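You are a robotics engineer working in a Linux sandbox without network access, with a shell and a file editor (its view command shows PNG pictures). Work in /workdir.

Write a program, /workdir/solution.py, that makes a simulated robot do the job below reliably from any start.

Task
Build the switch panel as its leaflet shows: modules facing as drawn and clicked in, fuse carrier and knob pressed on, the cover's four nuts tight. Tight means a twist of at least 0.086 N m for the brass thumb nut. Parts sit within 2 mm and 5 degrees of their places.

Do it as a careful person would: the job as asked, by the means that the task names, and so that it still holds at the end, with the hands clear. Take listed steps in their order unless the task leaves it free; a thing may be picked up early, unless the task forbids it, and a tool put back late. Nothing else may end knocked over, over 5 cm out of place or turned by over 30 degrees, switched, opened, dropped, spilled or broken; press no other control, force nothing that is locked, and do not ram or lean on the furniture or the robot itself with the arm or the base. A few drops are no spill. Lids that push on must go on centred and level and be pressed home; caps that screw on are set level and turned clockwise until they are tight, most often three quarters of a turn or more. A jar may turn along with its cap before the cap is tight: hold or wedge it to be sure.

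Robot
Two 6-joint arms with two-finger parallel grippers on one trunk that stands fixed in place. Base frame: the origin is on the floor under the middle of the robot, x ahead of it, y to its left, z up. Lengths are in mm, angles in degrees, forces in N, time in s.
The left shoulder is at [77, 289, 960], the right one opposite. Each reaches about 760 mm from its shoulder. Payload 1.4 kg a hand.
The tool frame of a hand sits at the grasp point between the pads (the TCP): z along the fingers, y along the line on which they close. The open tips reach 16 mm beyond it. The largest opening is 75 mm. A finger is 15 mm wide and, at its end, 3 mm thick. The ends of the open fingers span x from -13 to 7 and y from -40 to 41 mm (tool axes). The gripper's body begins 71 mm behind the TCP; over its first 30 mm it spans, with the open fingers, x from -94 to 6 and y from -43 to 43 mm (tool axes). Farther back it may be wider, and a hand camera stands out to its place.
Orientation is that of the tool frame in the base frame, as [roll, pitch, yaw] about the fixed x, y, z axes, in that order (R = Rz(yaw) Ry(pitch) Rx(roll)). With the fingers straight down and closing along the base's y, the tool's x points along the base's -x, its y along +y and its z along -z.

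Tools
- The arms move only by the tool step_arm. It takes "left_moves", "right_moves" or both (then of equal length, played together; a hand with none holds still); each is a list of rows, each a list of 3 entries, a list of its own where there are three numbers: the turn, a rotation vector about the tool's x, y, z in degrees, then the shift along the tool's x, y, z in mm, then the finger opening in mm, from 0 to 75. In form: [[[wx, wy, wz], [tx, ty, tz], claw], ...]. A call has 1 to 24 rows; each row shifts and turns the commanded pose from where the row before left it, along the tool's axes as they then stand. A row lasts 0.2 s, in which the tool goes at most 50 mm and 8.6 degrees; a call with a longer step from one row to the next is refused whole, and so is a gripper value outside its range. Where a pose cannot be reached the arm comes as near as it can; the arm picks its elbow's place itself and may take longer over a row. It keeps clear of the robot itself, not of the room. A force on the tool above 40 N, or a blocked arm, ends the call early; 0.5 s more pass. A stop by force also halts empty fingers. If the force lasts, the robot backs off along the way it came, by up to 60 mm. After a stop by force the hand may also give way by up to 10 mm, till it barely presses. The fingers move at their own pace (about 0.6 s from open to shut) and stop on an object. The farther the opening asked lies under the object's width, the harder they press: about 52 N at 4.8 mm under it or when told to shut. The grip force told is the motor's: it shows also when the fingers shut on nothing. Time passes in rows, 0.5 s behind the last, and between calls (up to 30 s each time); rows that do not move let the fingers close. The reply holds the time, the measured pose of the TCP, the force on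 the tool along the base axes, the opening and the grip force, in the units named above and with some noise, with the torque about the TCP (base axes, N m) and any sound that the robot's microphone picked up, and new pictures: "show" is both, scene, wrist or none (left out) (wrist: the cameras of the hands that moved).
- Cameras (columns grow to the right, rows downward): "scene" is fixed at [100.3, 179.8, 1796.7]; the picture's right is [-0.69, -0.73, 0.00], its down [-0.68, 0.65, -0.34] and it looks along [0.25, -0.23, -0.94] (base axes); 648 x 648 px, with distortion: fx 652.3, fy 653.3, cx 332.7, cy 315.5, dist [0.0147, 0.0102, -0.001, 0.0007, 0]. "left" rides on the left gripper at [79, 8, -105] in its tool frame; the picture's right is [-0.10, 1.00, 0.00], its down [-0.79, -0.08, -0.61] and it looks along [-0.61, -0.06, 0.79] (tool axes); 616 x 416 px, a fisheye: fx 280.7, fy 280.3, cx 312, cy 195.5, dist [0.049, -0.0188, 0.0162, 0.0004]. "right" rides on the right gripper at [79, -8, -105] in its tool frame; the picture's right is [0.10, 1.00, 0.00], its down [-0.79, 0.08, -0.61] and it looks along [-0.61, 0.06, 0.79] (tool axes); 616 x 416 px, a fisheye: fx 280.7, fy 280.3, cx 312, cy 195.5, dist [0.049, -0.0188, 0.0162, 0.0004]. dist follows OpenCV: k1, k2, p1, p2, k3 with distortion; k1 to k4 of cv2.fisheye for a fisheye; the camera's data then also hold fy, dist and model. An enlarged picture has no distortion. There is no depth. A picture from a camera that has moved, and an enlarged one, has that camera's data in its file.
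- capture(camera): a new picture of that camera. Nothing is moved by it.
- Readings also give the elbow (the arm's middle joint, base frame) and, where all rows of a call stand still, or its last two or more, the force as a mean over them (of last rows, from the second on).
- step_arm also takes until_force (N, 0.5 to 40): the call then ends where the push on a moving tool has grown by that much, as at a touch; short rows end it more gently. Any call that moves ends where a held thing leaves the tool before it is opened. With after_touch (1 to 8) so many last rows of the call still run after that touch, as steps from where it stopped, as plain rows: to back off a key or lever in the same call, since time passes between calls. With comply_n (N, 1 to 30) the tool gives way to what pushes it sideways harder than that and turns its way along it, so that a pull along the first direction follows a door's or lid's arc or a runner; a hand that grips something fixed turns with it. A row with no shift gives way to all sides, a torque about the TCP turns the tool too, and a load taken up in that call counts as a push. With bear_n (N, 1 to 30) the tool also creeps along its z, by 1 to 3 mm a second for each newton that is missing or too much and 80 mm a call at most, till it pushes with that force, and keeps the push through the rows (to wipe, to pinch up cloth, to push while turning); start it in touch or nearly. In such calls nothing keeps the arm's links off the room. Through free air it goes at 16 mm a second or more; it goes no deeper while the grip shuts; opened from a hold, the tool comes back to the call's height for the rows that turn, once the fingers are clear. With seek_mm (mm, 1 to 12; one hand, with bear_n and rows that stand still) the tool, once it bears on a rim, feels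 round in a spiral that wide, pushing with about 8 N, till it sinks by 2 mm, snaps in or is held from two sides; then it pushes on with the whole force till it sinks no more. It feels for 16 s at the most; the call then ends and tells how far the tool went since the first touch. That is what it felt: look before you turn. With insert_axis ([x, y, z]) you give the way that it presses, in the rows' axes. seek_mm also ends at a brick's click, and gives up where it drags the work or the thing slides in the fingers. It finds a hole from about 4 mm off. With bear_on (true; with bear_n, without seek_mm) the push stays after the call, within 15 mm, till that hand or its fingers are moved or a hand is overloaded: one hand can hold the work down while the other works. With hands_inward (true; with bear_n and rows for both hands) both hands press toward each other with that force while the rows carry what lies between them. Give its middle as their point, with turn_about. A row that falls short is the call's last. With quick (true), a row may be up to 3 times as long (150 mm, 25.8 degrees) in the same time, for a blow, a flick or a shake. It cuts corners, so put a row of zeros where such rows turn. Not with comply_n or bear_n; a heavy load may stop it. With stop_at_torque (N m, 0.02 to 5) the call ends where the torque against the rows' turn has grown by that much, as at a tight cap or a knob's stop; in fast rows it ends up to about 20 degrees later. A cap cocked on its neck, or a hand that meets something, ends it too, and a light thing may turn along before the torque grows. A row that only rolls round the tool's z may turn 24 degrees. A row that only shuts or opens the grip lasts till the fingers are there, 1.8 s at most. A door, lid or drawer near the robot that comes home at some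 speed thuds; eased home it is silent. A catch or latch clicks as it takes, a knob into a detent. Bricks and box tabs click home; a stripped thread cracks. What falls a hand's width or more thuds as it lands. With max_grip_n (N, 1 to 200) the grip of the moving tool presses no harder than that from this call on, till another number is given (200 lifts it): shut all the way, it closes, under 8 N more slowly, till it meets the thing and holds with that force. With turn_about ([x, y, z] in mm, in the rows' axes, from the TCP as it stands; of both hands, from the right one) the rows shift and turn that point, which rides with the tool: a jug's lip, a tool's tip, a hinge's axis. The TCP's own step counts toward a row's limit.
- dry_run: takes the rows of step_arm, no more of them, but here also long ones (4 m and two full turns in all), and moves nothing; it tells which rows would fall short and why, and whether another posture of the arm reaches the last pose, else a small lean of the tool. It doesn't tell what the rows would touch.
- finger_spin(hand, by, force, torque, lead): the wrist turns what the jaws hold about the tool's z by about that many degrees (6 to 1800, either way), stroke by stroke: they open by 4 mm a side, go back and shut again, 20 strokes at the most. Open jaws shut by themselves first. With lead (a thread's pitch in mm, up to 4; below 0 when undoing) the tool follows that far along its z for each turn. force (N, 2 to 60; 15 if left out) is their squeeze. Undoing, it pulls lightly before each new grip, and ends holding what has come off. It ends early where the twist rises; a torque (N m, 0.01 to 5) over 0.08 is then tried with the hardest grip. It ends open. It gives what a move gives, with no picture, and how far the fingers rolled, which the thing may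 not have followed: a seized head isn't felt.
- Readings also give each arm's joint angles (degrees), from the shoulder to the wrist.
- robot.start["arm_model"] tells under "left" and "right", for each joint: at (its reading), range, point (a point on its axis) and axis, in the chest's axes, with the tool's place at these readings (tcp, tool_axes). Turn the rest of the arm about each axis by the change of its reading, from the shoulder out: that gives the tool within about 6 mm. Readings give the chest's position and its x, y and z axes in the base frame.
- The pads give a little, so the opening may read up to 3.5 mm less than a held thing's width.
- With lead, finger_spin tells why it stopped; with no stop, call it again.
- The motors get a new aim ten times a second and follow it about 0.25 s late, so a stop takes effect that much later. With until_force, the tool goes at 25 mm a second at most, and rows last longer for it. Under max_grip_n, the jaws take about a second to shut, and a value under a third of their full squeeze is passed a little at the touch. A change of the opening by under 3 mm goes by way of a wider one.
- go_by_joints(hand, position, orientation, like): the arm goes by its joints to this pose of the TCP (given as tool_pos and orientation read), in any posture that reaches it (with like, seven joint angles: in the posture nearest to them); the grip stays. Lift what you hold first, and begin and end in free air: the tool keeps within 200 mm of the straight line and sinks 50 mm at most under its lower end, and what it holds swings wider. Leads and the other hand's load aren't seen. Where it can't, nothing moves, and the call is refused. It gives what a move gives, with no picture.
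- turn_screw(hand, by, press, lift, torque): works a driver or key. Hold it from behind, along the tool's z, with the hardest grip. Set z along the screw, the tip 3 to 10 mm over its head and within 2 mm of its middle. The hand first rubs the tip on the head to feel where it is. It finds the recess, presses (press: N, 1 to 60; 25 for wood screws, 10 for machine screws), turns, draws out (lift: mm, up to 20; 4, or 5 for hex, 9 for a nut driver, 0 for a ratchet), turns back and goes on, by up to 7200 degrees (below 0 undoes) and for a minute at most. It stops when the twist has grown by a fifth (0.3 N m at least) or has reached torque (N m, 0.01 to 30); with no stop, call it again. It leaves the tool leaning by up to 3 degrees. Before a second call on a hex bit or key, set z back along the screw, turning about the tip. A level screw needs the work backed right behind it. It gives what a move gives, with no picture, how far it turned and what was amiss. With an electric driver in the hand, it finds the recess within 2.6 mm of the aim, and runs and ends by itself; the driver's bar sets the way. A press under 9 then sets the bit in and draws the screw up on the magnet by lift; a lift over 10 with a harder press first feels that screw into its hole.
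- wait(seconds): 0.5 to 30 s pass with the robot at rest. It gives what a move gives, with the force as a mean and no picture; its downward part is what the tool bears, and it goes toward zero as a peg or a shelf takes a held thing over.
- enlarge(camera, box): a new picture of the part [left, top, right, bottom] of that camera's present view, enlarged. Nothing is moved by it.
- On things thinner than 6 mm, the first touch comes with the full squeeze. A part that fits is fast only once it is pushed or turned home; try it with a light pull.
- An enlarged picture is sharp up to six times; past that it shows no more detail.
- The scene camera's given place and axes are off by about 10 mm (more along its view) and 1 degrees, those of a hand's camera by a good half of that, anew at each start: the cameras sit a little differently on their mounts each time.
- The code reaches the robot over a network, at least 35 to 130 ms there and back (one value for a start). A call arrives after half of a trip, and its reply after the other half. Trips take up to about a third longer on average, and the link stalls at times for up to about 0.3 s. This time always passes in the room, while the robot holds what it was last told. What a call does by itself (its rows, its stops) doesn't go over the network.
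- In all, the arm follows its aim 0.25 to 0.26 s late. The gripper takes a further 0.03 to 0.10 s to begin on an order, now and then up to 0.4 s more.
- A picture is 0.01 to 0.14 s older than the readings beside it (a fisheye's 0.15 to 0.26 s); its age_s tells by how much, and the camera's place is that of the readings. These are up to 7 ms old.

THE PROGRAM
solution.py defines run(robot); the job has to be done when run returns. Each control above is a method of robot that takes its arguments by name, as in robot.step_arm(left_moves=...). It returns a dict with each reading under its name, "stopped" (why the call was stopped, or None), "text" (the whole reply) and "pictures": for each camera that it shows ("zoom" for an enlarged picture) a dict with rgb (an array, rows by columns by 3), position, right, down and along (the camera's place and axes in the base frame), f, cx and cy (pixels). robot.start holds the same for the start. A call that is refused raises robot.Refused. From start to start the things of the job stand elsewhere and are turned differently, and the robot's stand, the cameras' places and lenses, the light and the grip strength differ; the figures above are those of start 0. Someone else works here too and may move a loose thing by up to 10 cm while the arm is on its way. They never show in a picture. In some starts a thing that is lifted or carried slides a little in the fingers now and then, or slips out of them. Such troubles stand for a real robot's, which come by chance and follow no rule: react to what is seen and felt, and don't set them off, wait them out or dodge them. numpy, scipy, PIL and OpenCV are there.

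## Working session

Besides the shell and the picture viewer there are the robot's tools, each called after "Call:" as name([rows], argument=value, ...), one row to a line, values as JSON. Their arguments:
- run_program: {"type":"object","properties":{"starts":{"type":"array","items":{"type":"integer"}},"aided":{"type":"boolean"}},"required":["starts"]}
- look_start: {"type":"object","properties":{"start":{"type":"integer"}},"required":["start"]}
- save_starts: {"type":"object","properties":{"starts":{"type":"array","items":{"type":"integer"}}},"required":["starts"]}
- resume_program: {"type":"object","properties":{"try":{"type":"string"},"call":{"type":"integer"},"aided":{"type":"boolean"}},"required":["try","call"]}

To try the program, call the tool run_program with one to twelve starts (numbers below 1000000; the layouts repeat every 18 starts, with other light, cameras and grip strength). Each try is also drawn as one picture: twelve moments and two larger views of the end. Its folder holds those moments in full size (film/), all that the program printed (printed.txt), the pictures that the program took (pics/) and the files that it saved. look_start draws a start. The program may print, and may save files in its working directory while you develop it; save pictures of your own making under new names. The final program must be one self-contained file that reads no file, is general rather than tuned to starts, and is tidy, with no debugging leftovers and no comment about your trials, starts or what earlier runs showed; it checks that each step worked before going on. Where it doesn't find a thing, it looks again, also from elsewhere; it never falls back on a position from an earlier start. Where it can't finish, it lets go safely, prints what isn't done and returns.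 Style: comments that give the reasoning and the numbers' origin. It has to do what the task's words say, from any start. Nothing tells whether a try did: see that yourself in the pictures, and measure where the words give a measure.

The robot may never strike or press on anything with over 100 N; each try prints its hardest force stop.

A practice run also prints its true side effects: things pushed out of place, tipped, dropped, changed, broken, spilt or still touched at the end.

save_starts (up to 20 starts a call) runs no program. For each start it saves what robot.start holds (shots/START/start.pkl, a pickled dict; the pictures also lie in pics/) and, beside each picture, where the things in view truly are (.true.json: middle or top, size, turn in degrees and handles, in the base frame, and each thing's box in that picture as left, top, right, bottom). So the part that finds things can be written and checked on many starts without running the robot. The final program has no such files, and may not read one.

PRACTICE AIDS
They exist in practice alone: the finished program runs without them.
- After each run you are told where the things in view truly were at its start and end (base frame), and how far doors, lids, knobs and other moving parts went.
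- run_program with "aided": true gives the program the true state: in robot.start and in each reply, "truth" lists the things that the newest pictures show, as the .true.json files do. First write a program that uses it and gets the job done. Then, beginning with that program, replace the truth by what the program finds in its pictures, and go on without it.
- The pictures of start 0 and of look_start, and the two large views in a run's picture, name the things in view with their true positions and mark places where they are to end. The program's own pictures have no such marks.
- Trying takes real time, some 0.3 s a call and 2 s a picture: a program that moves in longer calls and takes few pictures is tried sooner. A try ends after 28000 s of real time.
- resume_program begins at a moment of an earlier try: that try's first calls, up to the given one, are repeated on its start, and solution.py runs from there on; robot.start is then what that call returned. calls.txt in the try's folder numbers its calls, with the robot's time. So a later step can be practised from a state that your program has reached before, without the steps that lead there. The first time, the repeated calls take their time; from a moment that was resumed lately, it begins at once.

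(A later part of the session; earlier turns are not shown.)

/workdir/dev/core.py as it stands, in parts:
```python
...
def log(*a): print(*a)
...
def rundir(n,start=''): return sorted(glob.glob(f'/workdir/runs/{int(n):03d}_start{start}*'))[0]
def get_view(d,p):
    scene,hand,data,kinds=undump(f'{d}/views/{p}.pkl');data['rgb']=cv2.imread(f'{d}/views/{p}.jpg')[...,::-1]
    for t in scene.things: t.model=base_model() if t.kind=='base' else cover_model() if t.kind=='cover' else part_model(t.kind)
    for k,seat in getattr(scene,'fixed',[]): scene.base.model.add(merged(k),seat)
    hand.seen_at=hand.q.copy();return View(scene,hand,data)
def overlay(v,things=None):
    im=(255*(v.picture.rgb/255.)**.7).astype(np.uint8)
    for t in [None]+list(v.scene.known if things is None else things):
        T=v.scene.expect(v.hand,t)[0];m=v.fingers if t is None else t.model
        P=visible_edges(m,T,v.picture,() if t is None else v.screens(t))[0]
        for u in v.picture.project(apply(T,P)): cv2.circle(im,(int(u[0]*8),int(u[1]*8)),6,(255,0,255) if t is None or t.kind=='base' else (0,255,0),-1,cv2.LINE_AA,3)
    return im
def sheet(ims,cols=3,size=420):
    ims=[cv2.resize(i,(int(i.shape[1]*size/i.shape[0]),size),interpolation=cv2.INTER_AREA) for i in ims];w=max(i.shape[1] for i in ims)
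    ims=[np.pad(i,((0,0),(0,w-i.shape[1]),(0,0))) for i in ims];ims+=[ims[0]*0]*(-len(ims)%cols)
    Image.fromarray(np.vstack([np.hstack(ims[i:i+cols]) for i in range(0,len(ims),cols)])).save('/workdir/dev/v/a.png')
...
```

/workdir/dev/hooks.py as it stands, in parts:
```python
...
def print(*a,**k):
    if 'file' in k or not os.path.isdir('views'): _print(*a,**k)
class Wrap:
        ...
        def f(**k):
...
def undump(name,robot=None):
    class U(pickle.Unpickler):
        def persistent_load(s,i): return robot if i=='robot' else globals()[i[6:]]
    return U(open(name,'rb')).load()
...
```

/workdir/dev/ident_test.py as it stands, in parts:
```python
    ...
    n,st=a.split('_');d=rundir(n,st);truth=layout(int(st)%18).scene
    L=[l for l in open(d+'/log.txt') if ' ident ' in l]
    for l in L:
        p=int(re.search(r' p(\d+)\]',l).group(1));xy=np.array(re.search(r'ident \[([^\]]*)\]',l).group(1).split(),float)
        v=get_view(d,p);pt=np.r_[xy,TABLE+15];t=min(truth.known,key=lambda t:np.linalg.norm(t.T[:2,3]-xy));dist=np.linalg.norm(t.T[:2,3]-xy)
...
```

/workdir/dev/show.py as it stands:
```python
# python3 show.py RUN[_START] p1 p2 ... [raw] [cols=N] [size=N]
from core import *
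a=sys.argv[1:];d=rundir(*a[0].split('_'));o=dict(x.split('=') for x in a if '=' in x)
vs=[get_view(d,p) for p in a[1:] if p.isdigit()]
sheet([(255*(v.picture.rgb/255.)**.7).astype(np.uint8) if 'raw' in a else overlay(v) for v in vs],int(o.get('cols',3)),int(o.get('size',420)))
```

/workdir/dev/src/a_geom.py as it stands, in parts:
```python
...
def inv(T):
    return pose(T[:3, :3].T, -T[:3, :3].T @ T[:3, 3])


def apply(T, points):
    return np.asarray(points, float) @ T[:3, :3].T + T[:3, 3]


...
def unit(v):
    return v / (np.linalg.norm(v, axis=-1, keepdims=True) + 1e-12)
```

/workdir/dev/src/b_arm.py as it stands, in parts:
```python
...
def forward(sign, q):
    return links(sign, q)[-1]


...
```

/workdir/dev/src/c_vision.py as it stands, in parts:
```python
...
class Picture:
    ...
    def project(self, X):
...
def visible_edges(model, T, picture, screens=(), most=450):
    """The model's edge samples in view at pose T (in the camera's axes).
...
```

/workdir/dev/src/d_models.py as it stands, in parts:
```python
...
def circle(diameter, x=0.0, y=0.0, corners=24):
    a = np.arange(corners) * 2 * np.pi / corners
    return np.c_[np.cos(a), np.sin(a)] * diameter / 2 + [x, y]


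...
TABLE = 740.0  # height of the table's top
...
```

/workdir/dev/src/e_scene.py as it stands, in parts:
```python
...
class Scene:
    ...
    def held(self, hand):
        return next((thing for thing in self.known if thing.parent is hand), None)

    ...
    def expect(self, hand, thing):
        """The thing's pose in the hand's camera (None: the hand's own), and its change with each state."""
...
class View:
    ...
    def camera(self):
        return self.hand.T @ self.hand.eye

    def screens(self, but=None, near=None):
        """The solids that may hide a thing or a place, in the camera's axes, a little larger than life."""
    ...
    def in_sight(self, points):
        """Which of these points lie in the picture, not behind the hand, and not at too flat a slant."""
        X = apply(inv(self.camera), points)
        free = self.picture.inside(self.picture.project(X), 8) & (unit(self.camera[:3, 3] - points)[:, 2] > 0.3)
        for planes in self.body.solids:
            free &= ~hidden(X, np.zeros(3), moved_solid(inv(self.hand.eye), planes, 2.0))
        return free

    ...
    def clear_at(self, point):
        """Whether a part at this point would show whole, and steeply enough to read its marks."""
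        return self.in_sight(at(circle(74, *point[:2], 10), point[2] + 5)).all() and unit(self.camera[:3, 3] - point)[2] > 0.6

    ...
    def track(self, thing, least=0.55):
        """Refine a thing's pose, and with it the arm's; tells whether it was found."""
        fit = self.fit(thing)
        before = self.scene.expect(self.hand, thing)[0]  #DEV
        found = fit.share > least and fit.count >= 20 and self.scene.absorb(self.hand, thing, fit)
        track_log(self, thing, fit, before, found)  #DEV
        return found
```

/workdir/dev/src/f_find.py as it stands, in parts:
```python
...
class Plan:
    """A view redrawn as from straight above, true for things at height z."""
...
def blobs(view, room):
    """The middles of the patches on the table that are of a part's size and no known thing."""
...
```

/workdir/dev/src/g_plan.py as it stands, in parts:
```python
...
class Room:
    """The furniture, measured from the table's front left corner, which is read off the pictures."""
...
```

View /workdir/runs/033_start40/film.png

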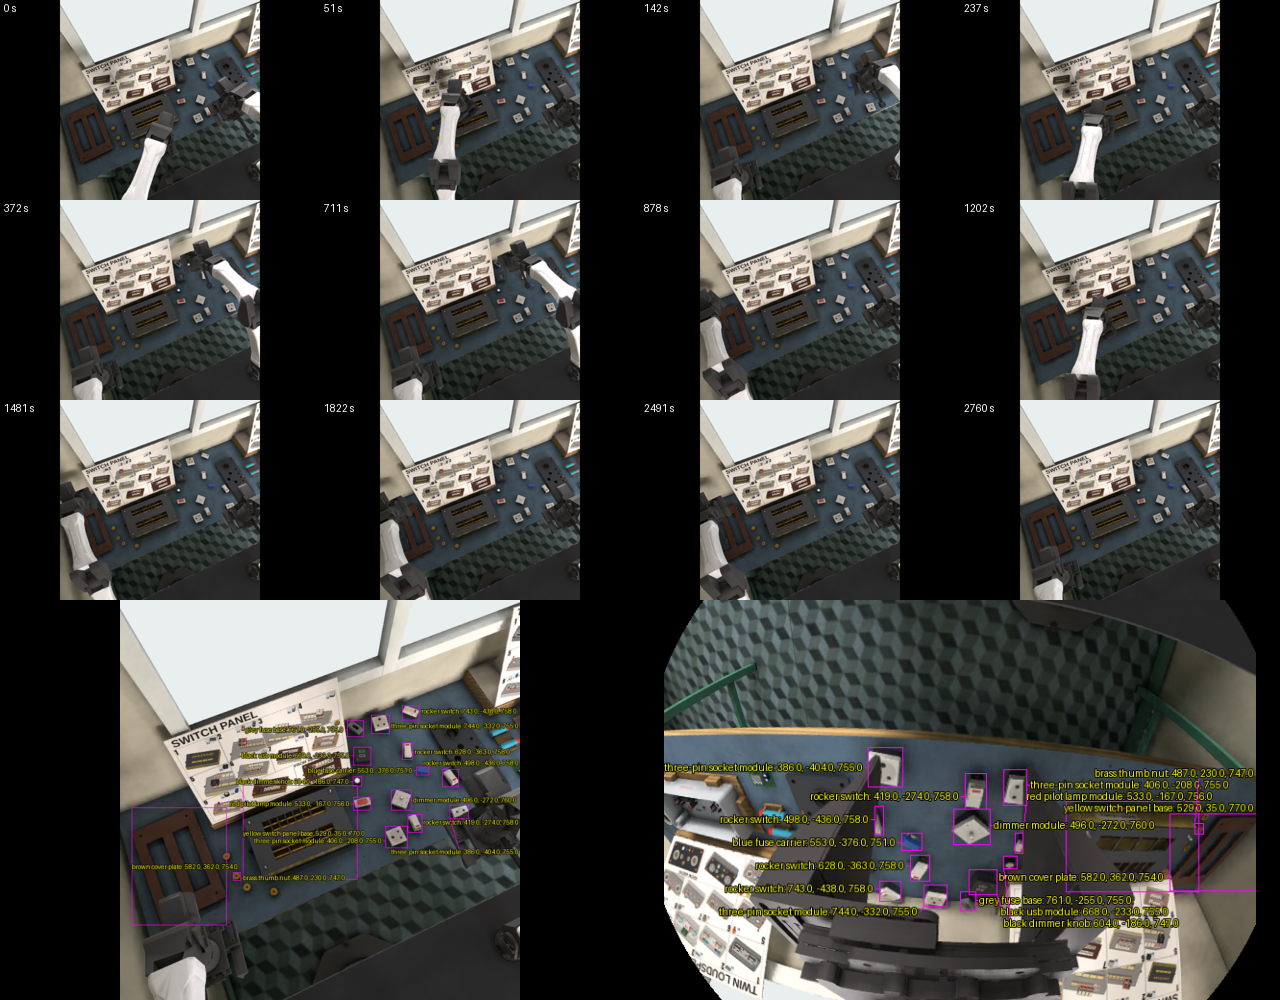

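```bash
cd /workdir/dev; cat core.py; cat > t_blob.py <<'E'
from core import *
d=rundir(*sys.argv[1].split('_'));targets=np.array(eval(sys.argv[4]))
room=Room();room.corner=np.array(eval(sys.argv[5]),float)
for p in range(int(sys.argv[2]),int(sys.argv[3])):
    try: v=get_view(d,p)
    except Exception as e: continue
    if v.picture.dist is None or v.hand.side!='right': continue
    bl=blobs(v,room);out=[]
    for t in targets:
        t3=np.r_[t,TABLE+15];near=[b for b in bl if np.linalg.norm(b[:2]-t)<35]
        out.append(f"{'B' if near else '-'}{'S' if v.in_sight(t3[None])[0] else '-'}{'C' if v.clear_at(t3) else '-'} {unit(v.camera[:3,3]-t3)[2]:.2f}")
    print(p,v.camera[:3,3].round(),*out,sep=' | ')
E
python3 t_blob.py 33_40 9 119 "[[761,-250],[744,-328],[743,-433]]" "[345,500]"
```

```text
import glob,pickle,sys,time,json
from PIL import Image
for _f in sorted(glob.glob('/workdir/dev/src/*.py'))+['/workdir/dev/hooks.py']: exec(compile(open(_f).read(),_f,'exec'))
def log(*a): print(*a)
def track_log(*a): pass
View.__init__=_init
def rundir(n,start=''): return sorted(glob.glob(f'/workdir/runs/{int(n):03d}_start{start}*'))[0]
def get_view(d,p):
    scene,hand,data,kinds=undump(f'{d}/views/{p}.pkl');data['rgb']=cv2.imread(f'{d}/views/{p}.jpg')[...,::-1]
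    for t in scene.things: t.model=base_model() if t.kind=='base' else cover_model() if t.kind=='cover' else part_model(t.kind)
    for k,seat in getattr(scene,'fixed',[]): scene.base.model.add(merged(k),seat)
    hand.seen_at=hand.q.copy();return View(scene,hand,data)
def overlay(v,things=None):
    im=(255*(v.picture.rgb/255.)**.7).astype(np.uint8)
    for t in [None]+list(v.scene.known if things is None else things):
        T=v.scene.expect(v.hand,t)[0];m=v.fingers if t is None else t.model
        P=visible_edges(m,T,v.picture,() if t is None else v.screens(t))[0]
        for u in v.picture.project(apply(T,P)): cv2.circle(im,(int(u[0]*8),int(u[1]*8)),6,(255,0,255) if t is None or t.kind=='base' else (0,255,0),-1,cv2.LINE_AA,3)
    return im
def sheet(ims,cols=3,size=420):
    ims=[cv2.resize(i,(int(i.shape[1]*size/i.shape[0]),size),interpolation=cv2.INTER_AREA) for i in ims];w=max(i.shape[1] for i in ims)
    ims=[np.pad(i,((0,0),(0,w-i.shape[1]),(0,0))) for i in ims];ims+=[ims[0]*0]*(-len(ims)%cols)
    Image.fromarray(np.vstack([np.hstack(ims[i:i+cols]) for i in range(0,len(ims),cols)])).save('/workdir/dev/v/a.png')
def draw_boxes(v,im,boxes,clip):
    for T,h in boxes:
        c=np.array(list(itertools.product((-1,1),repeat=3)))*h
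        for a in c:
            for e in c:
                if (a!=e).sum()==1:
                    P=apply(T,np.linspace(a,e,500));P=P[(P[:,2]>739)&(P[:,0]<clip)];X=apply(inv(v.camera),P);X=X[X[:,2]>0]
                    for u in v.picture.project(X):
                        if 0<=u[0]<im.shape[1] and 0<=u[1]<im.shape[0]: im[int(u[1]),int(u[0])]=(255,255,0)
    return im

def next_view(v,d,p):
    """the view p seen with the scene as it stands after v"""
    w=get_view(d,p);h=v.scene.hands[w.scene.hands.index(w.hand)];h.q,h.sense,h.width=w.hand.q,w.hand.sense,w.hand.width
    w.scene,w.hand=v.scene,h;v.scene.arrive(h);return w
def tr(v,t,least=.55):
    f=v.fit(t);b=v.scene.expect(v.hand,t)[0];sd=np.sqrt(np.diag(v.scene.doubt(v.scene.expect(v.hand,t)[1])));ok=f.share>least and v.scene.absorb(v.hand,t,f)
    print(t.kind,ok,round(f.share,2),f.count,'chi',round(getattr(f,'chi',-1),1),twist(inv(b)@f.T),'sd',sd);return f
20 | [ 352. -194.  997.] | --- 0.51 | BS- 0.50 | -S- 0.47
23 | [ 346. -328.  998.] | B-- 0.50 | BS- 0.52 | BS- 0.51
28 | [ 480. -326.  947.] | -S- 0.55 | -S- 0.59 | -S- 0.56
31 | [ 481. -233.  947.] | -S- 0.56 | -S- 0.57 | -S- 0.50
55 | [ 383. -216.  972.] | --- 0.50 | -S- 0.50 | -S- 0.46
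57 | [ 452. -211.  978.] | B-- 0.58 | -S- 0.58 | -S- 0.52
58 | [ 294. -222.  999.] | --- 0.46 | --- 0.47 | -S- 0.44
61 | [ 382. -287.  998.] | -S- 0.54 | -S- 0.56 | --- 0.53
62 | [ 309. -281. 1001.] | BS- 0.48 | BS- 0.49 | --- 0.47
63 | [ 391. -322.  976.] | -S- 0.51 | -S- 0.53 | -S- 0.51
64 | [ 449. -356.  946.] | -S- 0.50 | -S- 0.54 | -S- 0.53
65 | [ 274. -376.  998.] | --- 0.43 | --- 0.46 | BS- 0.46
67 | [ 396. -387.  997.] | -S- 0.53 | --- 0.57 | -S- 0.57
68 | [ 543. -312.  915.] | -S- 0.58 | -SC 0.62 | -S- 0.56
69 | [ 468. -428.  942.] | -S- 0.48 | -S- 0.54 | -S- 0.56
77 | [ 347. -437.  997.] | -S- 0.47 | -S- 0.51 | --- 0.52
79 | [ 532. -383.  909.] | -S- 0.50 | -S- 0.57 | -S- 0.58
80 | [ 510. -270.  934.] | -S- 0.58 | -S- 0.60 | -S- 0.53
98 | [ 399. -261.  999.] | -S- 0.56 | B-- 0.57 | --- 0.54
99 | [ 362. -410.  995.] | B-- 0.49 | --- 0.52 | -S- 0.53
100 | [ 498. -418.  947.] | -S- 0.52 | BS- 0.59 | -SC 0.62
101 | [ 515. -321.  944.] | -S- 0.59 | -SC 0.64 | --- 0.60
114 | [ 526. -431.  911.] | -S- 0.47 | -S- 0.54 | -S- 0.58
115 | [ 511. -431.  907.] | -S- 0.44 | -S- 0.51 | -S- 0.55
116 | [ 465. -522.  949.] | -S- 0.44 | -S- 0.50 | -S- 0.55
118 | [ 517. -317.  934.] | -S- 0.58 | -SC 0.62 | -S- 0.58
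```

```bash
cd /workdir/dev; cat > t2.py <<'E'
from core import *
d=rundir(33,40);ims=[]
for p in (28,68):
    v=get_view(d,p);ims.append(overlay(v))
    plan=Plan(v,TABLE+15,2.0,v.scene.known);m=np.stack([plan.maps['solid'],plan.maps['table'],plan.known*.4],-1)[170:,30:290][::-1,::-1]
    ims.append((m*255).astype(np.uint8))
sheet(ims,2,416)
E
python3 t2.py && echo ok
```

```text
ok
```

View /workdir/dev/v/a.png

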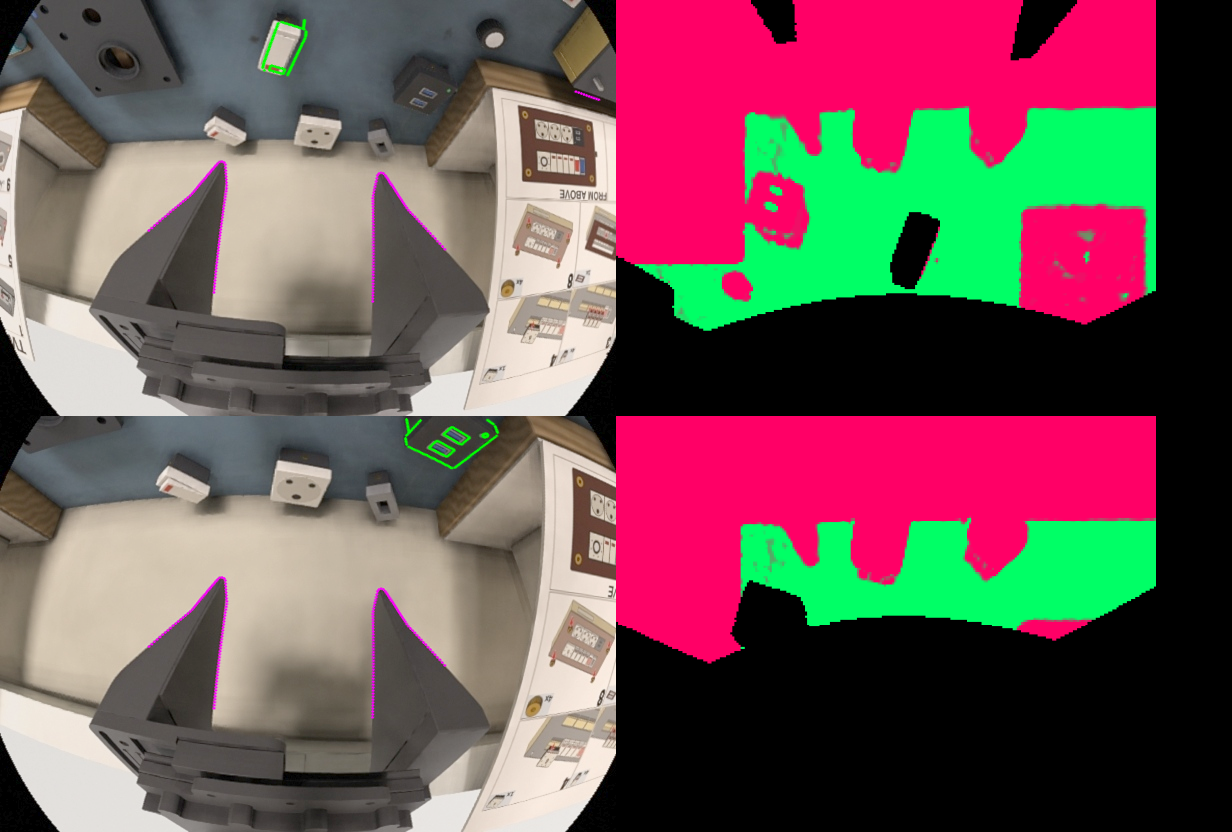

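```bash
cd /workdir/dev; ./lg 33_38 | awk '$1>=226 && $1<=250' | cut -c1-150; grep -E "^p(24[0-9]) " ../runs/033_start38/track.txt | cut -c1-130;  python3 show.py 33_38 243 245 246 247 cols=2 && echo ok
```

```text
226 stroke 1189 148 m [-0.06 0.04 0.06] h [-0.08 -0.05 2.68] miss [1.59 -1.04 -1.5 ] T [200.6 -61.2] yaw -31 tilt 0 foot 0.0
227 stroke 1339 149 m [-0.05 0.01 0.05] h [-0.08 -0.05 2.28] miss [2.11 -0.67 -0.99] T [200.6 -61.2] yaw -31 tilt 0 foot 0.0
228 stroke 1488 149 m [0.05 0.15 0.04] h [-0.08 -0.05 1.99] miss [2.12 -0.68 -1.08] T [199.6 -61.1] yaw -31 tilt 0 foot 0.0
229 stroke 1636 149 m [-0.03 0. 0.05] h [-0.07 -0.05 1.63] miss [1.81 -0.41 -0.8 ] T [199.6 -61.1] yaw -31 tilt 0 foot 0.0
230 stroke 1785 149 m [-0.01 0.09 0.06] h [-0.08 -0.05 1.33] miss [1.99 -0.36 -0.96] T [199.6 -61.1] yaw -31 tilt 0 foot 0.0
230 twist 12 [0.15 0.05 0.05] 17.7
230 twist 24 [0.07 -0.1 0.05] 17.7
230 twist 36 [-0.08 -0.11 0.07] 17.7
230 twist 48 [-0.01 0.11 0.04] 17.7
230 twist 60 [-0.02 -0.04 0.07] 17.7
230 twist 72 [-0.07 -0.07 0.05] 17.7
230 twist 84 [0.01 0.16 0.04] 17.7
230 twist 96 [-0.03 0.11 0.04] 17.7
230 twist 108 [-0.07 0.03 0.06] 17.7
230 twist 120 [-0.03 -0.02 0.03] 18.1
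230 twist 132 [-0.11 -0.08 0.02] 18.1
230 twist 144 [-0.11 -0.13 0.03] 18.1
230 twist 156 [-0.07 -0.13 0.03] 18.1
231 stroke 1933 148 m [-0.07 -0.13 0.03] h [-0.08 -0.05 1.02] miss [2.17 -0.93 -0.82] T [199.6 -61.1] yaw -31 tilt 0 foot 0.0
231 twist 12 [0.1 0.11 0.03] 16.9
231 twist 24 [0.05 0.12 0.06] 16.9
231 twist 36 [0.05 0.07 0.04] 16.9
231 twist 48 [0.01 0.08 0.05] 16.9
231 twist 60 [0.06 -0.12 0.08] 16.9
231 twist 72 [-0.08 -0.04 0.04] 16.9
231 twist 84 [0. 0.03 0.06] 16.9
231 twist 96 [0. 0.17 0.08] 16.9
231 twist 108 [-0.07 0. 0.08] 16.9
231 twist 120 [0. -0.12 0.09] 16.9
231 twist 132 [0. 0.01 0.05] 16.9
231 twist 144 [0.06 0.03 0.06] 16.9
231 twist 156 [-0.11 -0.1 0.03] 16.9
232 stroke 2082 148 m [-0.11 -0.1 0.03] h [-0.08 -0.06 0.69] miss [1.67 -0.05 -0.62] T [199.6 -61.1] yaw -31 tilt 0 foot 0.0
232 twist 12 [0.12 0.06 0.03] 17.9
232 twist 24 [0.01 -0.07 0.05] 17.9
232 twist 36 [0.04 0.07 0.08] 17.6
232 twist 48 [0.03 0.01 0.13] 17.6
232 twist 60 [0.03 -0.01 0.12] 17.0
232 twist 72 [0. -0.04 0.19] 17.1
232 twist 75 [0.12 0.07 0.19] 16.5
232 twist 78 [0.12 0.08 0.25] 16.5
232 twist 81 [-0.16 -0.06 0.26] 16.5
232 twist 84 [-0.04 0.01 0.25] 16.5
232 twist 87 [-0.17 0.08 0.3 ] 16.5
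232 twist 90 [-0.06 0.09 0.32] 16.5
232 STEP nut True 1687
232 PLAN nut right 4.4 lean 20 odd [0. 0. 0. 0. 0. 0.] [240.17 -35.04] 
234 align [0.28 -2.75 -3.11] [-0.93 0.22 0.89] short [-0.52 -1.52 -1.76]
235 align [-1.2 -1.1 -1.68] [-0.03 -0.21 0.25] short [-0.93 -1.04 -0.96]
235 shut 17.7 59.7 [-0.28 0.25 0.06]
236 held [0.07 -0.66 -0.1 -1.11 0.03 0.62]
238 align [1.24 -0.11 1.37] [1.02 0.17 0.18] short [0.99 -0.5 0.92]
239 align [0.44 -0.63 0.95] [0.42 -0.17 0.15] short [0.13 -0.01 0.73]
240 align [-0.43 -0.05 0.4 ] [0.2 -0.22 0.04] short [-0.26 0.47 0.35]
241 offset [-4.68 0.21 8.67 0.47 -0.27 0.07] short [-0.06 0.63 6.19] [0.2 -1.9 6.4] T [0.3 -3.4] yaw -45 tilt 2 foot 60.0
242 align [-1.57 0.96 -1.83] [0.05 0.01 -0.2 ] short [-0.75 -0.2 -0.56]
243 align [-1.08 -0.05 -2.31] [-0.06 0.1 -0.23] short [-0.44 -0.47 -1.77]
244 align [-0.71 -0.18 -0.35] [-0.07 -0.16 -0.28] short [-0.5 -0.15 -0.07]
245 offset [0. 1.1 6.05 0.22 -0.27 -0.14] short [0.35 0.71 4.16] [-1. -1.4 5.6] T [0.6 2.3] yaw -45 tilt 1 foot 61.0
245 SCREW right lean 20 150
246 TROUBLE the nut is not where it should be ['fit', 'screw_down', 'reach', 'sight']
247 SCREW right lean 20 135
248 TROUBLE the nut is not where it should be ['fit', 'screw_down', 'reach', 'sight']
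249 SCREW left lean 20 105
250 TROUBLE the nut is not where it should be ['fit', 'screw_down', 'reach', 'sight']
p240 right zoom base 1 0.96 173 chi 0.8 [-0.72  0.05 -0.2  -0.08  0.15 -0.03]
p240 right zoom nut 1 0.89 39 chi 0.1 [ 0.02  0.11 -0.03  0.25 -0.07  0.27]
p241 right zoom base 1 0.91 150 chi 0.8 [-0.23 -0.14 -0.47 -0.12  0.17 -0.  ]
p241 right zoom nut 1 0.88 38 chi 0.1 [-0.04  0.03  0.04  0.43  0.1   0.1 ]
p242 right zoom base 1 0.96 171 chi 3.5 [ 1.33  0.82  0.9   0.14 -0.11  0.01]
p242 right zoom nut 1 0.84 37 chi 0.2 [ 0.05  0.18 -0.12 -0.11 -0.28 -0.14]
p243 right zoom base 1 0.91 158 chi 0.8 [ 0.54  0.72  0.32  0.13 -0.06 -0.02]
p243 right zoom nut 1 0.89 39 chi 0.3 [ 0.09  0.26 -0.16  0.08 -0.34 -0.13]
p244 right zoom base 1 0.94 167 chi 0.1 [ 0.09  0.15  0.14  0.05 -0.03  0.01]
p244 right zoom nut 1 0.84 37 chi 0.1 [ 0.05  0.12 -0.08 -0.02 -0.27 -0.03]
p245 right zoom base 1 0.8 132 chi 0.6 [ 0.63  0.73  0.03  0.16 -0.02 -0.  ]
p245 right zoom nut 1 0.91 40 chi 0.1 [ 0.04  0.06  0.01  0.36 -0.23  0.31]
p246 right zoom base 1 0.87 391 chi 1.5 [-0.61 -1.23 -0.99 -0.34 -0.3   0.16]
p246 right zoom nut 0 0.08 5 chi -1 [ 0.31  0.4   1.33 -0.15  0.06  0.08]
p246 right zoom nut 0 0.16 10 chi -1 [-5.89 -7.01 -2.86 -2.36  6.79 -5.46]
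p247 right wide base 1 0.96 433 chi 1.1 [ 1.24  1.22  0.8  -0.08  0.06 -0.32]
p247 right wide carrier 1 0.9 84 chi 1.8 [ 1.03 -0.03 -2.19  0.04 -0.4   0.1 ]
p247 right wide nut 1 0.94 64 chi 0.5 [-1.18 -0.66 -0.2  -0.04  0.02  0.19]
p247 right wide nut 1 0.96 66 chi 0.9 [-0.25  0.38  0.31  0.01 -0.03  0.05]
p248 right zoom base 1 0.96 369 chi 0.7 [-0.46 -1.69  0.59 -0.33 -0.1  -0.04]
p248 right zoom nut 0 0.08 5 chi -1 [-0.06 -0.44 -1.67  0.22  0.07 -0.03]
p248 right zoom nut 0 0.22 13 chi -1 [  2.56 -11.67   5.2   11.12  -4.8   -1.9 ]
p249 right wide base 1 0.96 433 chi 0.5 [ 1.61 -1.11 -0.68 -0.24 -0.09 -0.08]
p249 right wide carrier 1 0.9 84 chi 1.2 [ 0.41 -0.25 -1.91  0.   -0.37  0.1 ]
p249 right wide nut 1 0.93 63 chi 0.3 [ 0.38  0.37 -0.54 -0.   -0.05  0.04]
p249 right wide nut 1 0.93 64 chi 0.7 [-0.05  0.28  0.34  0.   -0.01  0.13]
ok
```

View /workdir/dev/v/a.png

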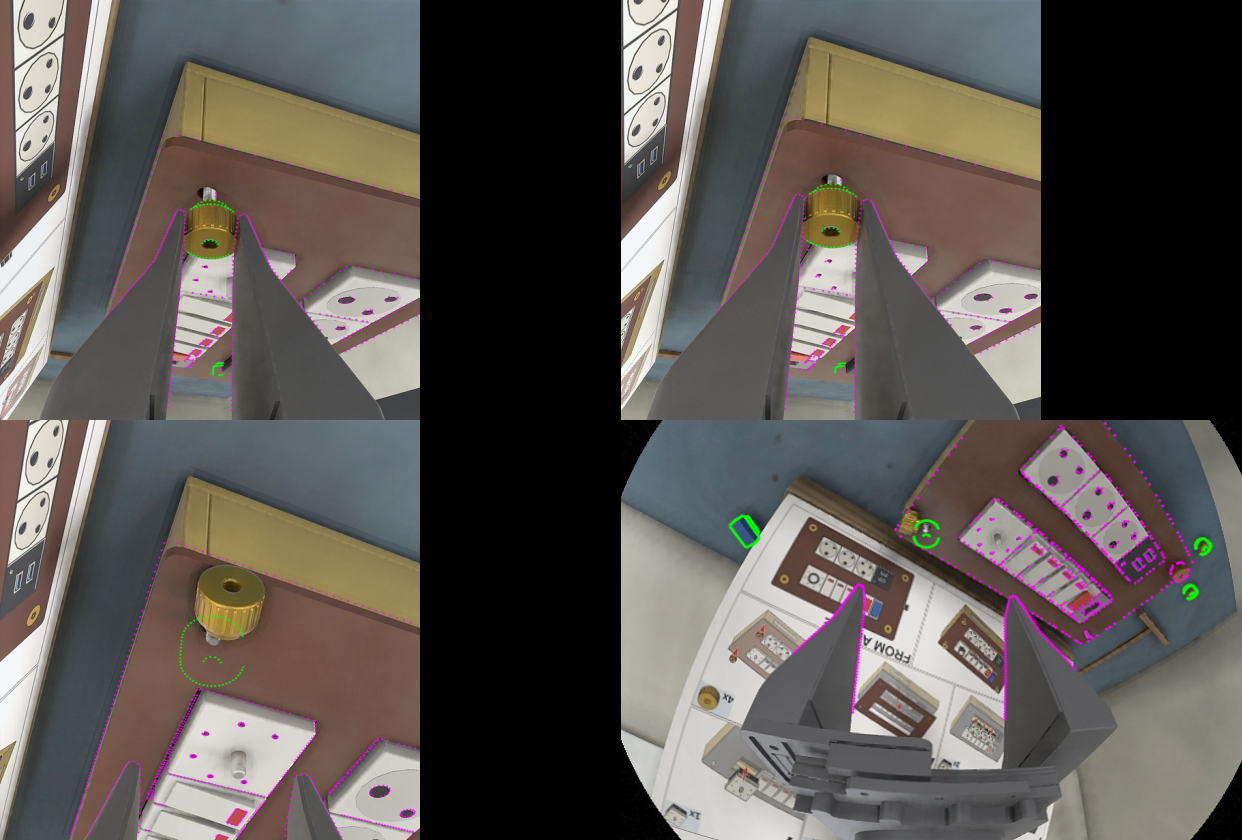

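```bash
cd /workdir/dev; cat > t3.py <<'E'
from core import *
import re
for run in sys.argv[1:]:
    d=rundir(*run.split('_'));kind=None
    for l in open(d+'/log.txt'):
        m=re.match(r'\[.*p(\d+)\] (\w+) (.*)',l)
        if not m: continue
        if m[2]=='PLAN': kind=m[3].split()[0]
        if m[2]=='offset' and kind in('nut','knob','carrier'):
            scene,hand,data,kinds=undump(f'{d}/views/{m[1]}.pkl');t=scene.held(hand)
            if t is None: continue
            F=forward(hand.sign,hand.q)@t.local
            s=re.sub(r' +',' ',m[3]);est=re.findall(r'\[([^\]]*)\]',s)
            print(run,m[1],kind,hand.side[0],'read',F[:3,3],'est',est[0].split()[:3],'short',est[1].split()[2],'F',est[2].split()[2],s[s.find('T'):])
E
python3 t3.py 32_19 33_37 33_38 33_41
```

```text
32_19 15 nut l read [362.68 205.92 796.64] est ['3.45', '3.93', '6.89'] short 4.95 F 7.2 T [-1.8 -6. ] yaw 0 tilt 1 foot 61.0
32_19 18 nut l read [368.13 204.57 792.63] est ['-0.7', '0.59', '5.71'] short 2.12 F 4.7 T [-0.3 0.7] yaw -1 tilt 0 foot 57.0
32_19 42 nut r read [488.64 -33.64 800.55] est ['-1.86', '-3.99', '7.5'] short 5.21 F 5.3 T [ 1. -4.8] yaw 8 tilt 3 foot 60.0
32_19 44 nut r read [493.39 -32.59 798.02] est ['-0.41', '0.32', '5.77'] short 3.39 F 1. T [0.5 0.2] yaw 8 tilt 2 foot 58.0
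32_19 77 nut l read [362.07 -32.73 799.9 ] est ['-4.32', '0.82', '5.92'] short 3.91 F 6.3 T [ -0.1 131.2] yaw -46 tilt 0 foot 52.0
32_19 79 nut l read [366.23 -36.36 795.5 ] est ['-0.13', '0.22', '4.45'] short 1.95 F 6.1 T [ 0.3 130.3] yaw -46 tilt 0 foot 52.0
32_19 109 nut l read [497.14 202.33 802.93] est ['0.99', '4.73', '9.23'] short 6.83 F 5.2 T [236.7 0.6] yaw -180 tilt 0 foot 52.0
32_19 112 nut l read [500.89 199.14 799.04] est ['0.82', '-0.28', '3.78'] short 1.59 F 3.9 T [236.2 1.6] yaw -180 tilt 0 foot 52.0
32_19 138 knob r read [461.38  20.28 800.34] est ['0.12', '-0.13', '2.14'] short 1.79 F 0.6 T [ 0.3 -0.4] yaw 1 tilt 1 foot 60.0
32_19 155 carrier l read [471.24 159.78 796.24] est ['-0.42', '-0.06', '6.42'] short 4.78 F 3.6 T [-0.6 1.5] yaw -1 tilt 1 foot 56.0
32_19 158 carrier l read [471.5 158.4 796.2] est ['-1.43', '1.17', '9.38'] short 8.54 F 4.2 T [-1.6 1.6] yaw -2 tilt 1 foot 55.0
32_19 160 carrier l read [471.26 158.34 795.55] est ['-1.49', '0.7', '8.77'] short 8.9 F 5.1 T [-2.3 0.4] yaw -1 tilt 2 foot 54.0
32_19 163 carrier l read [468.16 158.67 798.25] est ['0.84', '1.49', '12.4'] short 12.7 F 7.8 T [0.6 2.6] yaw -3 tilt 2 foot 57.0
32_19 174 carrier l read [464.33 163.5  790.81] est ['0.99', '0.05', '4.71'] short 4.08 F 4.2 T [1.1 1.5] yaw -1 tilt 1 foot 56.0
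33_37 228 nut l read [363.31 204.18 796.84] est ['-0.63', '3.37', '7.33'] short 4.28 F 5.5 T [163.7 -89.1] yaw -108 tilt 0 foot 0.0
33_37 231 nut l read [367.11 203.36 793.94] est ['-0.15', '-0.76', '5.19'] short 2.13 F 6.1 T [164.1 -89.3] yaw -108 tilt 0 foot 0.0
33_37 257 nut r read [488.71 -34.39 801.35] est ['-4.36', '-0.25', '8.85'] short 6.42 F 6.8 T [-0.1 -3.8] yaw -42 tilt 3 foot 60.0
33_37 260 nut r read [493.29 -34.   797.41] est ['0.42', '1.5', '3.85'] short 1.82 F 4.9 T [-1.4 0.1] yaw -41 tilt 0 foot 57.0
33_37 285 nut l read [361.77 -34.21 801.04] est ['-3.6', '1.7', '6.84'] short 4.84 F 6.1 T [ 0.9 131.2] yaw -33 tilt 0 foot 52.0
33_37 289 nut l read [363.2  -38.95 800.85] est ['0.33', '-1.52', '7.75'] short 5.02 F 5.3 T [ 1.1 130.2] yaw -33 tilt 0 foot 52.0
33_37 292 nut l read [364.64 -37.29 796.62] est ['0.22', '0.67', '4.03'] short 1.17 F 3.9 T [ 1.2 130. ] yaw -33 tilt 0 foot 52.0
33_37 315 nut l read [496.1  199.42 803.3 ] est ['-0.16', '3.8', '8.79'] short 6.06 F 6.1 T [237.8 0.4] yaw -152 tilt 0 foot 52.0
33_37 319 nut l read [499.41 198.06 799.19] est ['0.89', '-0.31', '3.59'] short 1.22 F 3.8 T [236.9 1. ] yaw -152 tilt 0 foot 52.0
33_37 342 knob r read [462.97  17.11 799.12] est ['-1.26', '0.6', '1.35'] short 0.99 F 4.7 T [-0.8 0.6] yaw -178 tilt 1 foot 58.0
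33_37 366 carrier l read [470.53 155.92 790.65] est ['1.35', '0.57', '-0.21'] short -0.37 F 4.6 T [0.4 0.5] yaw -180 tilt 4 foot 49.0
33_38 213 nut l read [295.54 165.85 800.63] est ['-4.26', '2.55', '7.51'] short 5.41 F 8.7 T [199.6 -61.1] yaw -31 tilt 0 foot 0.0
33_38 216 nut l read [299.65 162.97 796.5 ] est ['-0.1', '-0.15', '4.7'] short 1.95 F 5.6 T [199.8 -61.4] yaw -31 tilt 0 foot 0.0
33_38 241 nut r read [437.52 -54.93 805.09] est ['-4.68', '0.21', '8.67'] short 6.19 F 6.4 T [ 0.3 -3.4] yaw -45 tilt 2 foot 60.0
33_38 245 nut r read [443.8  -55.62 804.97] est ['0.', '1.1', '6.05'] short 4.16 F 5.6 T [0.6 2.3] yaw -45 tilt 1 foot 61.0
33_41 194 nut r read [ 488.06 -108.84  800.7 ] est ['-4.84', '1.92', '9.42'] short 7.07 F 5.7 T [-0.9 5.4] yaw -52 tilt 1 foot 61.0
33_41 197 nut r read [ 492.14 -110.51  800.48] est ['-1.7', '0.67', '7.62'] short 5.68 F 5.9 T [-2.2 2. ] yaw -52 tilt 2 foot 61.0
33_41 199 nut r read [ 493.35 -109.65  800.53] est ['-0.1', '0.45', '7.91'] short 5.89 F 7.6 T [-2.1 0.8] yaw -51 tilt 1 foot 61.0
33_41 201 nut r read [ 493.07 -110.54  800.51] est ['-0.98', '-0.25', '7.83'] short 5.79 F 6. T [-3.1 1.2] yaw -51 tilt 1 foot 61.0
33_41 203 nut r read [ 493.62 -108.4   800.35] est ['0.63', '1.23', '7.99'] short 5.83 F 7.2 T [-1.5 0.5] yaw -51 tilt 2 foot 61.0
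33_41 215 nut r read [ 490.19 -105.12  799.93] est ['-0.49', '-4.82', '8.01'] short 5.78 F 5.7 T [1.6 3.5] yaw -46 tilt 0 foot 61.0
33_41 217 nut r read [ 494.49 -107.42  799.88] est ['-0.63', '-0.03', '8.08'] short 5.5 F 4.8 T [-1.5 0.4] yaw -47 tilt 1 foot 61.0
33_41 221 nut r read [ 494.48 -107.61  800.29] est ['-0.22', '-0.17', '8.'] short 5.69 F 5.6 T [-1.5 0.3] yaw -47 tilt 1 foot 61.0
33_41 224 nut r read [ 494.72 -108.62  800.43] est ['0.53', '0.45', '8.16'] short 5.9 F 5.6 T [-2.4 0.7] yaw -47 tilt 2 foot 61.0
33_41 226 nut r read [ 493.97 -106.23  796.52] est ['-1.61', '-1.46', '3.95'] short 1.82 F 3.6 T [-0.4 -0.1] yaw -47 tilt 0 foot 57.0
33_41 252 nut l read [294.46  84.39 800.24] est ['-0.25', '4.59', '5.7'] short 3.71 F 5.9 T [-238.6 -131.9] yaw 144 tilt 0 foot 52.0
33_41 254 nut l read [298.43  80.61 796.05] est ['-0.73', '-0.15', '5.67'] short 1.9 F 6.2 T [-238.5 -130.5] yaw 143 tilt 0 foot 52.0
33_41 278 nut l read [419.78 124.58 801.04] est ['4.44', '0.51', '8.99'] short 6.2 F 5.5 T [-236.8 0. ] yaw 9 tilt 0 foot 52.0
33_41 280 nut l read [425.13 122.45 801.26] est ['-1.24', '-0.24', '8.53'] short 5.87 F 6.5 T [-236.4 -0.6] yaw 9 tilt 0 foot 52.0
33_41 282 nut l read [423.41 122.84 797.56] est ['0.73', '-0.1', '4.68'] short 1.81 F 4.6 T [-236.3 -0.9] yaw 9 tilt 0 foot 52.0
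33_41 314 nut l read [ 377.6  -136.36  801.66] est ['1.91', '3.89', '9.76'] short 7.49 F 7.4 T [ 0.3 -132.3] yaw 144 tilt 0 foot 52.0
33_41 316 nut l read [ 374.89 -141.14  797.64] est ['0.04', '-0.83', '4.'] short 1.86 F 4.4 T [ -1.2 -134.6] yaw 144 tilt 0 foot 52.0
33_41 342 knob r read [335.66  37.94 800.58] est ['-0.36', '0.06', '0.34'] short 0.73 F 5.2 T [ 0.5 -0.4] yaw 10 tilt 1 foot 58.0
33_41 355 carrier r read [382.6  -99.07 797.78] est ['-1.28', '0.91', '7.49'] short 6.96 F 5.7 T [-1. -2.4] yaw 178 tilt 1 foot 58.0
33_41 358 carrier r read [381.12 -97.6  789.53] est ['1.42', '0.38', '1.24'] short 1.09 F 5.5 T [-3.2 -1.1] yaw 179 tilt 1 foot 49.0
```

```bash
cd /workdir/dev; cat > t4.py <<'E'
from core import *
d=rundir(*sys.argv[1].split('_'));ims=[]
for p in sys.argv[2:]:
    v=get_view(d,p);t=v.scene.held(v.hand);v.track(v.scene.base);v.track(t)
    im=(255*(v.picture.rgb/255.)**.7).astype(np.uint8);c=v.picture.project(apply(inv(v.camera),t.T[:3,3]));r=int(20*v.picture.f[0]/130)
    k=420/(2*r);M=np.array([[k,0,(r-c[0])*k],[0,k,(r-c[1])*k]]);im=cv2.warpAffine(im,M,(420,420),flags=cv2.INTER_CUBIC)
    for th in (v.scene.base,t):
        T=v.scene.expect(v.hand,th)[0];P=visible_edges(th.model,T,v.picture,v.screens(th),3000)[0]
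        for u in v.picture.project(apply(T,P))*k+M[:,2]: cv2.circle(im,(int(u[0]*8),int(u[1]*8)),9,(255,0,255) if th is not t else (0,255,0),-1,cv2.LINE_AA,3)
    ims.append(im)
sheet(ims,4,420)
E
python3 t4.py 33_41 194 196 197 199 203 217 224 226 && echo ok
```

```text
ok
```

View /workdir/dev/v/a.png

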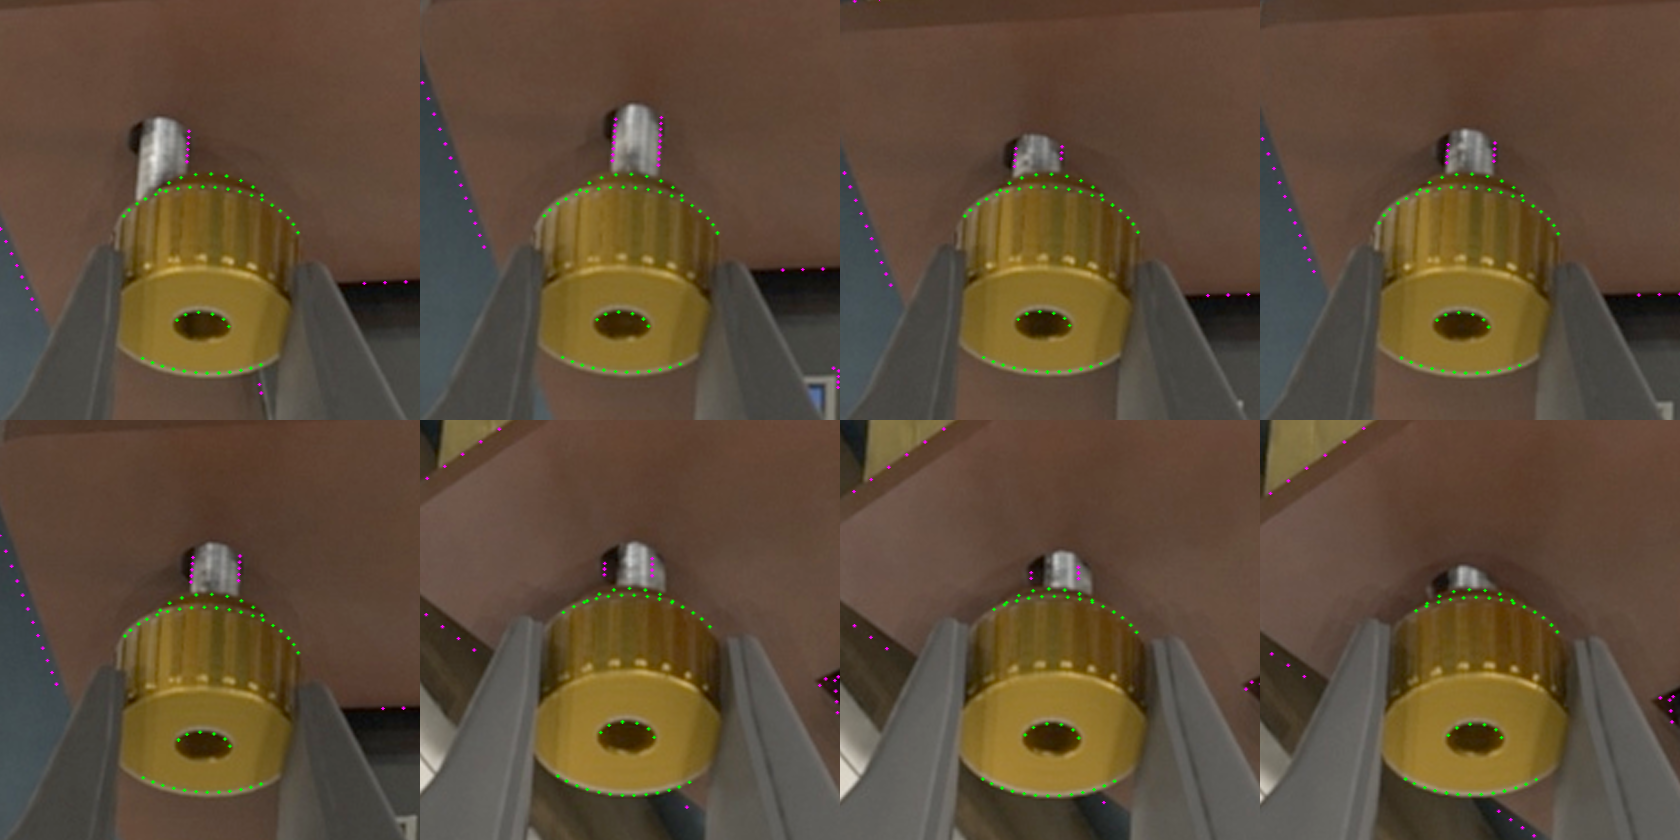

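```bash
cd /workdir/dev; ./lg 33_39 "ident" | awk '($1>=100 && $1<=122) || ($1>=180 && $1<=190)' | cut -c1-140; ./lg 33_38 "ident" | awk '($1>=54 && $1<=78)' | cut -c1-140;  python3 show.py 33_39 186 187 188 189 190 191 size=330 && echo ok
```

```text
100 SURVEY True 501 missing ['rocker'] [360. 435.]
100 PLAN fuse base right 3.4 lean 40 odd [0. 0. 0. 0. 0. 0.] [525.48 -284.72] 
102 align [-1.47 -0.5 0.08] [0.25 0.24 -0.19] short [-1.39 -0.04 -1.03]
102 shut 20.5 55.0 [-0.74 0.35 -0.82]
103 held [0.32 -1.15 0.33 0.06 -0.87 -0.28]
105 align [0.56 -2.29 -0.31] [-0.46 -0.33 0.09] short [-1.04 0.51 -0.59]
106 align [-0.29 0.79 0.87] [-0.02 -0.37 -0.24] short [-0.33 0.82 0.85]
107 offset [0.01 0.35 14.38 -0.43 0.14 -0.29] short [-0.37 0.59 5.63] [-0.7 -2. 2.6] T [-0.3 0.4] yaw -180 tilt 1 foot 42.0
108 offset [-0.06 0.32 14.48 -0.41 -0. -0.23] short [-1.63 -1.68 -9.93] [0.8 -0.5 -1.7] T [-0.3 0.4] yaw -180 tilt 1 foot 42.0
109 align [-0.74 8.6 0.19] [-0.13 0.1 -0.14] short [-0.82 -1.86 -3.52]
110 align [1.16 0.97 1.85] [0.1 -0.37 0.11] short [0.76 1.12 1.68]
110 STOPPED step_arm stopped in row 3 (right hand): the arm was blocked (hand on something outside); the commanded pose is now the measured 
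110 TROUBLE the right arm was stopped: stopped in row 3 (right hand): the arm was blocked (hand on something outside); the commanded pose is
113 offset [0.3 0.89 6.36 -1.78 -0.72 0.03] short [-0.34 -0.67 -1.08] [-2.6 1.7 -0.3] T [0.6 -0.7] yaw -180 tilt 1 foot 33.0
114 align [-0.06 0.91 1.1 ] [0.1 0.15 -0.07] short [-0.58 0.5 0.67]
115 offset [-0.01 -0.04 3.46 -5.03 0.18 -0.02] short [-1.77 0.79 -5.43] [0. 0.2 -1.6] T [-0.3 -0.6] yaw -180 tilt 6 foot 28.0
116 align [-0.17 -0.8 1.53] [-0.25 -0.06 0.12] short [-0.54 -1.2 0.62]
117 offset [-0.09 0.31 1.33 -0.07 -0.97 0.05] short [-1.24 -0.19 -6.05] [1.6 -0.9 -1.8] T [0.7 0.3] yaw -180 tilt 2 foot 28.0
117 STEP fuse base True 617
117 PLAN lamp right 2.7 lean 35 odd [0. 0. 0. 0. 0. 0.] [414.22 -386.86] 
118 TROUBLE the lamp is not where it should be ['fit', 'fetch', 'pick', 'reach', 'sight']
119 gone lamp [414.22 -386.86]
121 PLAN lamp right 3.8 lean 35 odd [0. 0. 0. 0. 0. 0.] [426.46 -475.26] 
187 PLAN rocker right 9.2 lean 35 odd [1. -2. -1. -17. -0. -25.] [666.2 -259.63] 
189 align [-1.13 -1.63 -0.68] [-0.39 0.31 -0.42] short [-1.01 0.75 -1.29]
189 TROUBLE the fingers did not close on the rocker ['fit', 'fetch', 'pick', 'shut']
190 gone rocker [666.08 -259.65]
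56 PLAN fuse base right 1.3 lean 25 odd [0. 0. 0. 0. 0. 0.] [514.19 -394.48] 
58 TROUBLE the fuse base is not where it should be ['fit', 'fetch', 'pick', 'reach', 'align', 'sight']
61 PLAN fuse base right 4.5 lean 35 odd [-0. 2. 0. 9. -0. 12.] [551.22 -460.66] 
63 align [-0.5 0.89 1.18] [0.46 0.06 -0.17] short [-1.06 0.59 1.03]
63 shut 44.2 59.9 [0.4 0.12 -0.01]
64 held [8.01 2.26 1.5 4.78 -0.63 -0.43]
66 align [0.34 -0.97 -0.35] [-0.17 0.25 -0.41] short [-0.55 0.04 -0.59]
67 align [-0.26 -0.3 0.07] [-0.18 0.25 -0.13] short [-0.35 -0.06 0.15]
68 offset [0.11 -0.3 13.38 -0.12 0.07 -0.1 ] short [-0.07 1.05 5.09] [-0.4 -0.8 4.3] T [-1. -0.4] yaw 1 tilt 1 foot 41.0
69 offset [-0.35 -0.26 13.64 2.04 0.1 -0.08] short [-1.17 -1.51 -7.51] [0.2 -1.2 -2.9] T [-1. 0.6] yaw 1 tilt 2 foot 40.0
70 align [6.29 0.75 4.13] [0.25 -0.39 0.22] short [1.01 0.85 2.28]
71 align [0.84 -0.36 -1.61] [-0.07 0.25 -0.05] short [0.61 0.09 -1.2 ]
72 offset [-0.29 -0.9 2.5 -4.38 -1.33 0.1 ] short [0.01 -1.72 -7.9 ] [1.1 -0.7 -2.3] T [-0. -0.5] yaw 0 tilt 5 foot 28.0
73 align [0.74 0.03 2.75] [-0.06 -0.31 0.09] short [0.24 -0.11 1.26]
73 STOPPED step_arm stopped in row 3 (right hand): the arm was blocked (hand on something outside); the commanded pose is now the measured o
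73 TROUBLE the right arm was stopped: stopped in row 3 (right hand): the arm was blocked (hand on something outside); the commanded pose is 
76 offset [0.56 -1.14 2.56 -1.37 -0.45 0.51] short [-0.53 -0.58 -1.79] [-2.5 1.8 -0.6] T [-1. 0.6] yaw 0 tilt 2 foot 28.0
77 align [-0.06 1.03 -0.82] [0.16 -0. 0.45] short [-2.22 1.01 -1.81]
78 offset [0.61 -0.31 1.4 -0.92 -0.12 -0.01] short [-2.19 -1.42 -1.33] [0.2 -0.6 -2.9] T [-1. -0.4] yaw 0 tilt 0 foot 28.0
ok
```

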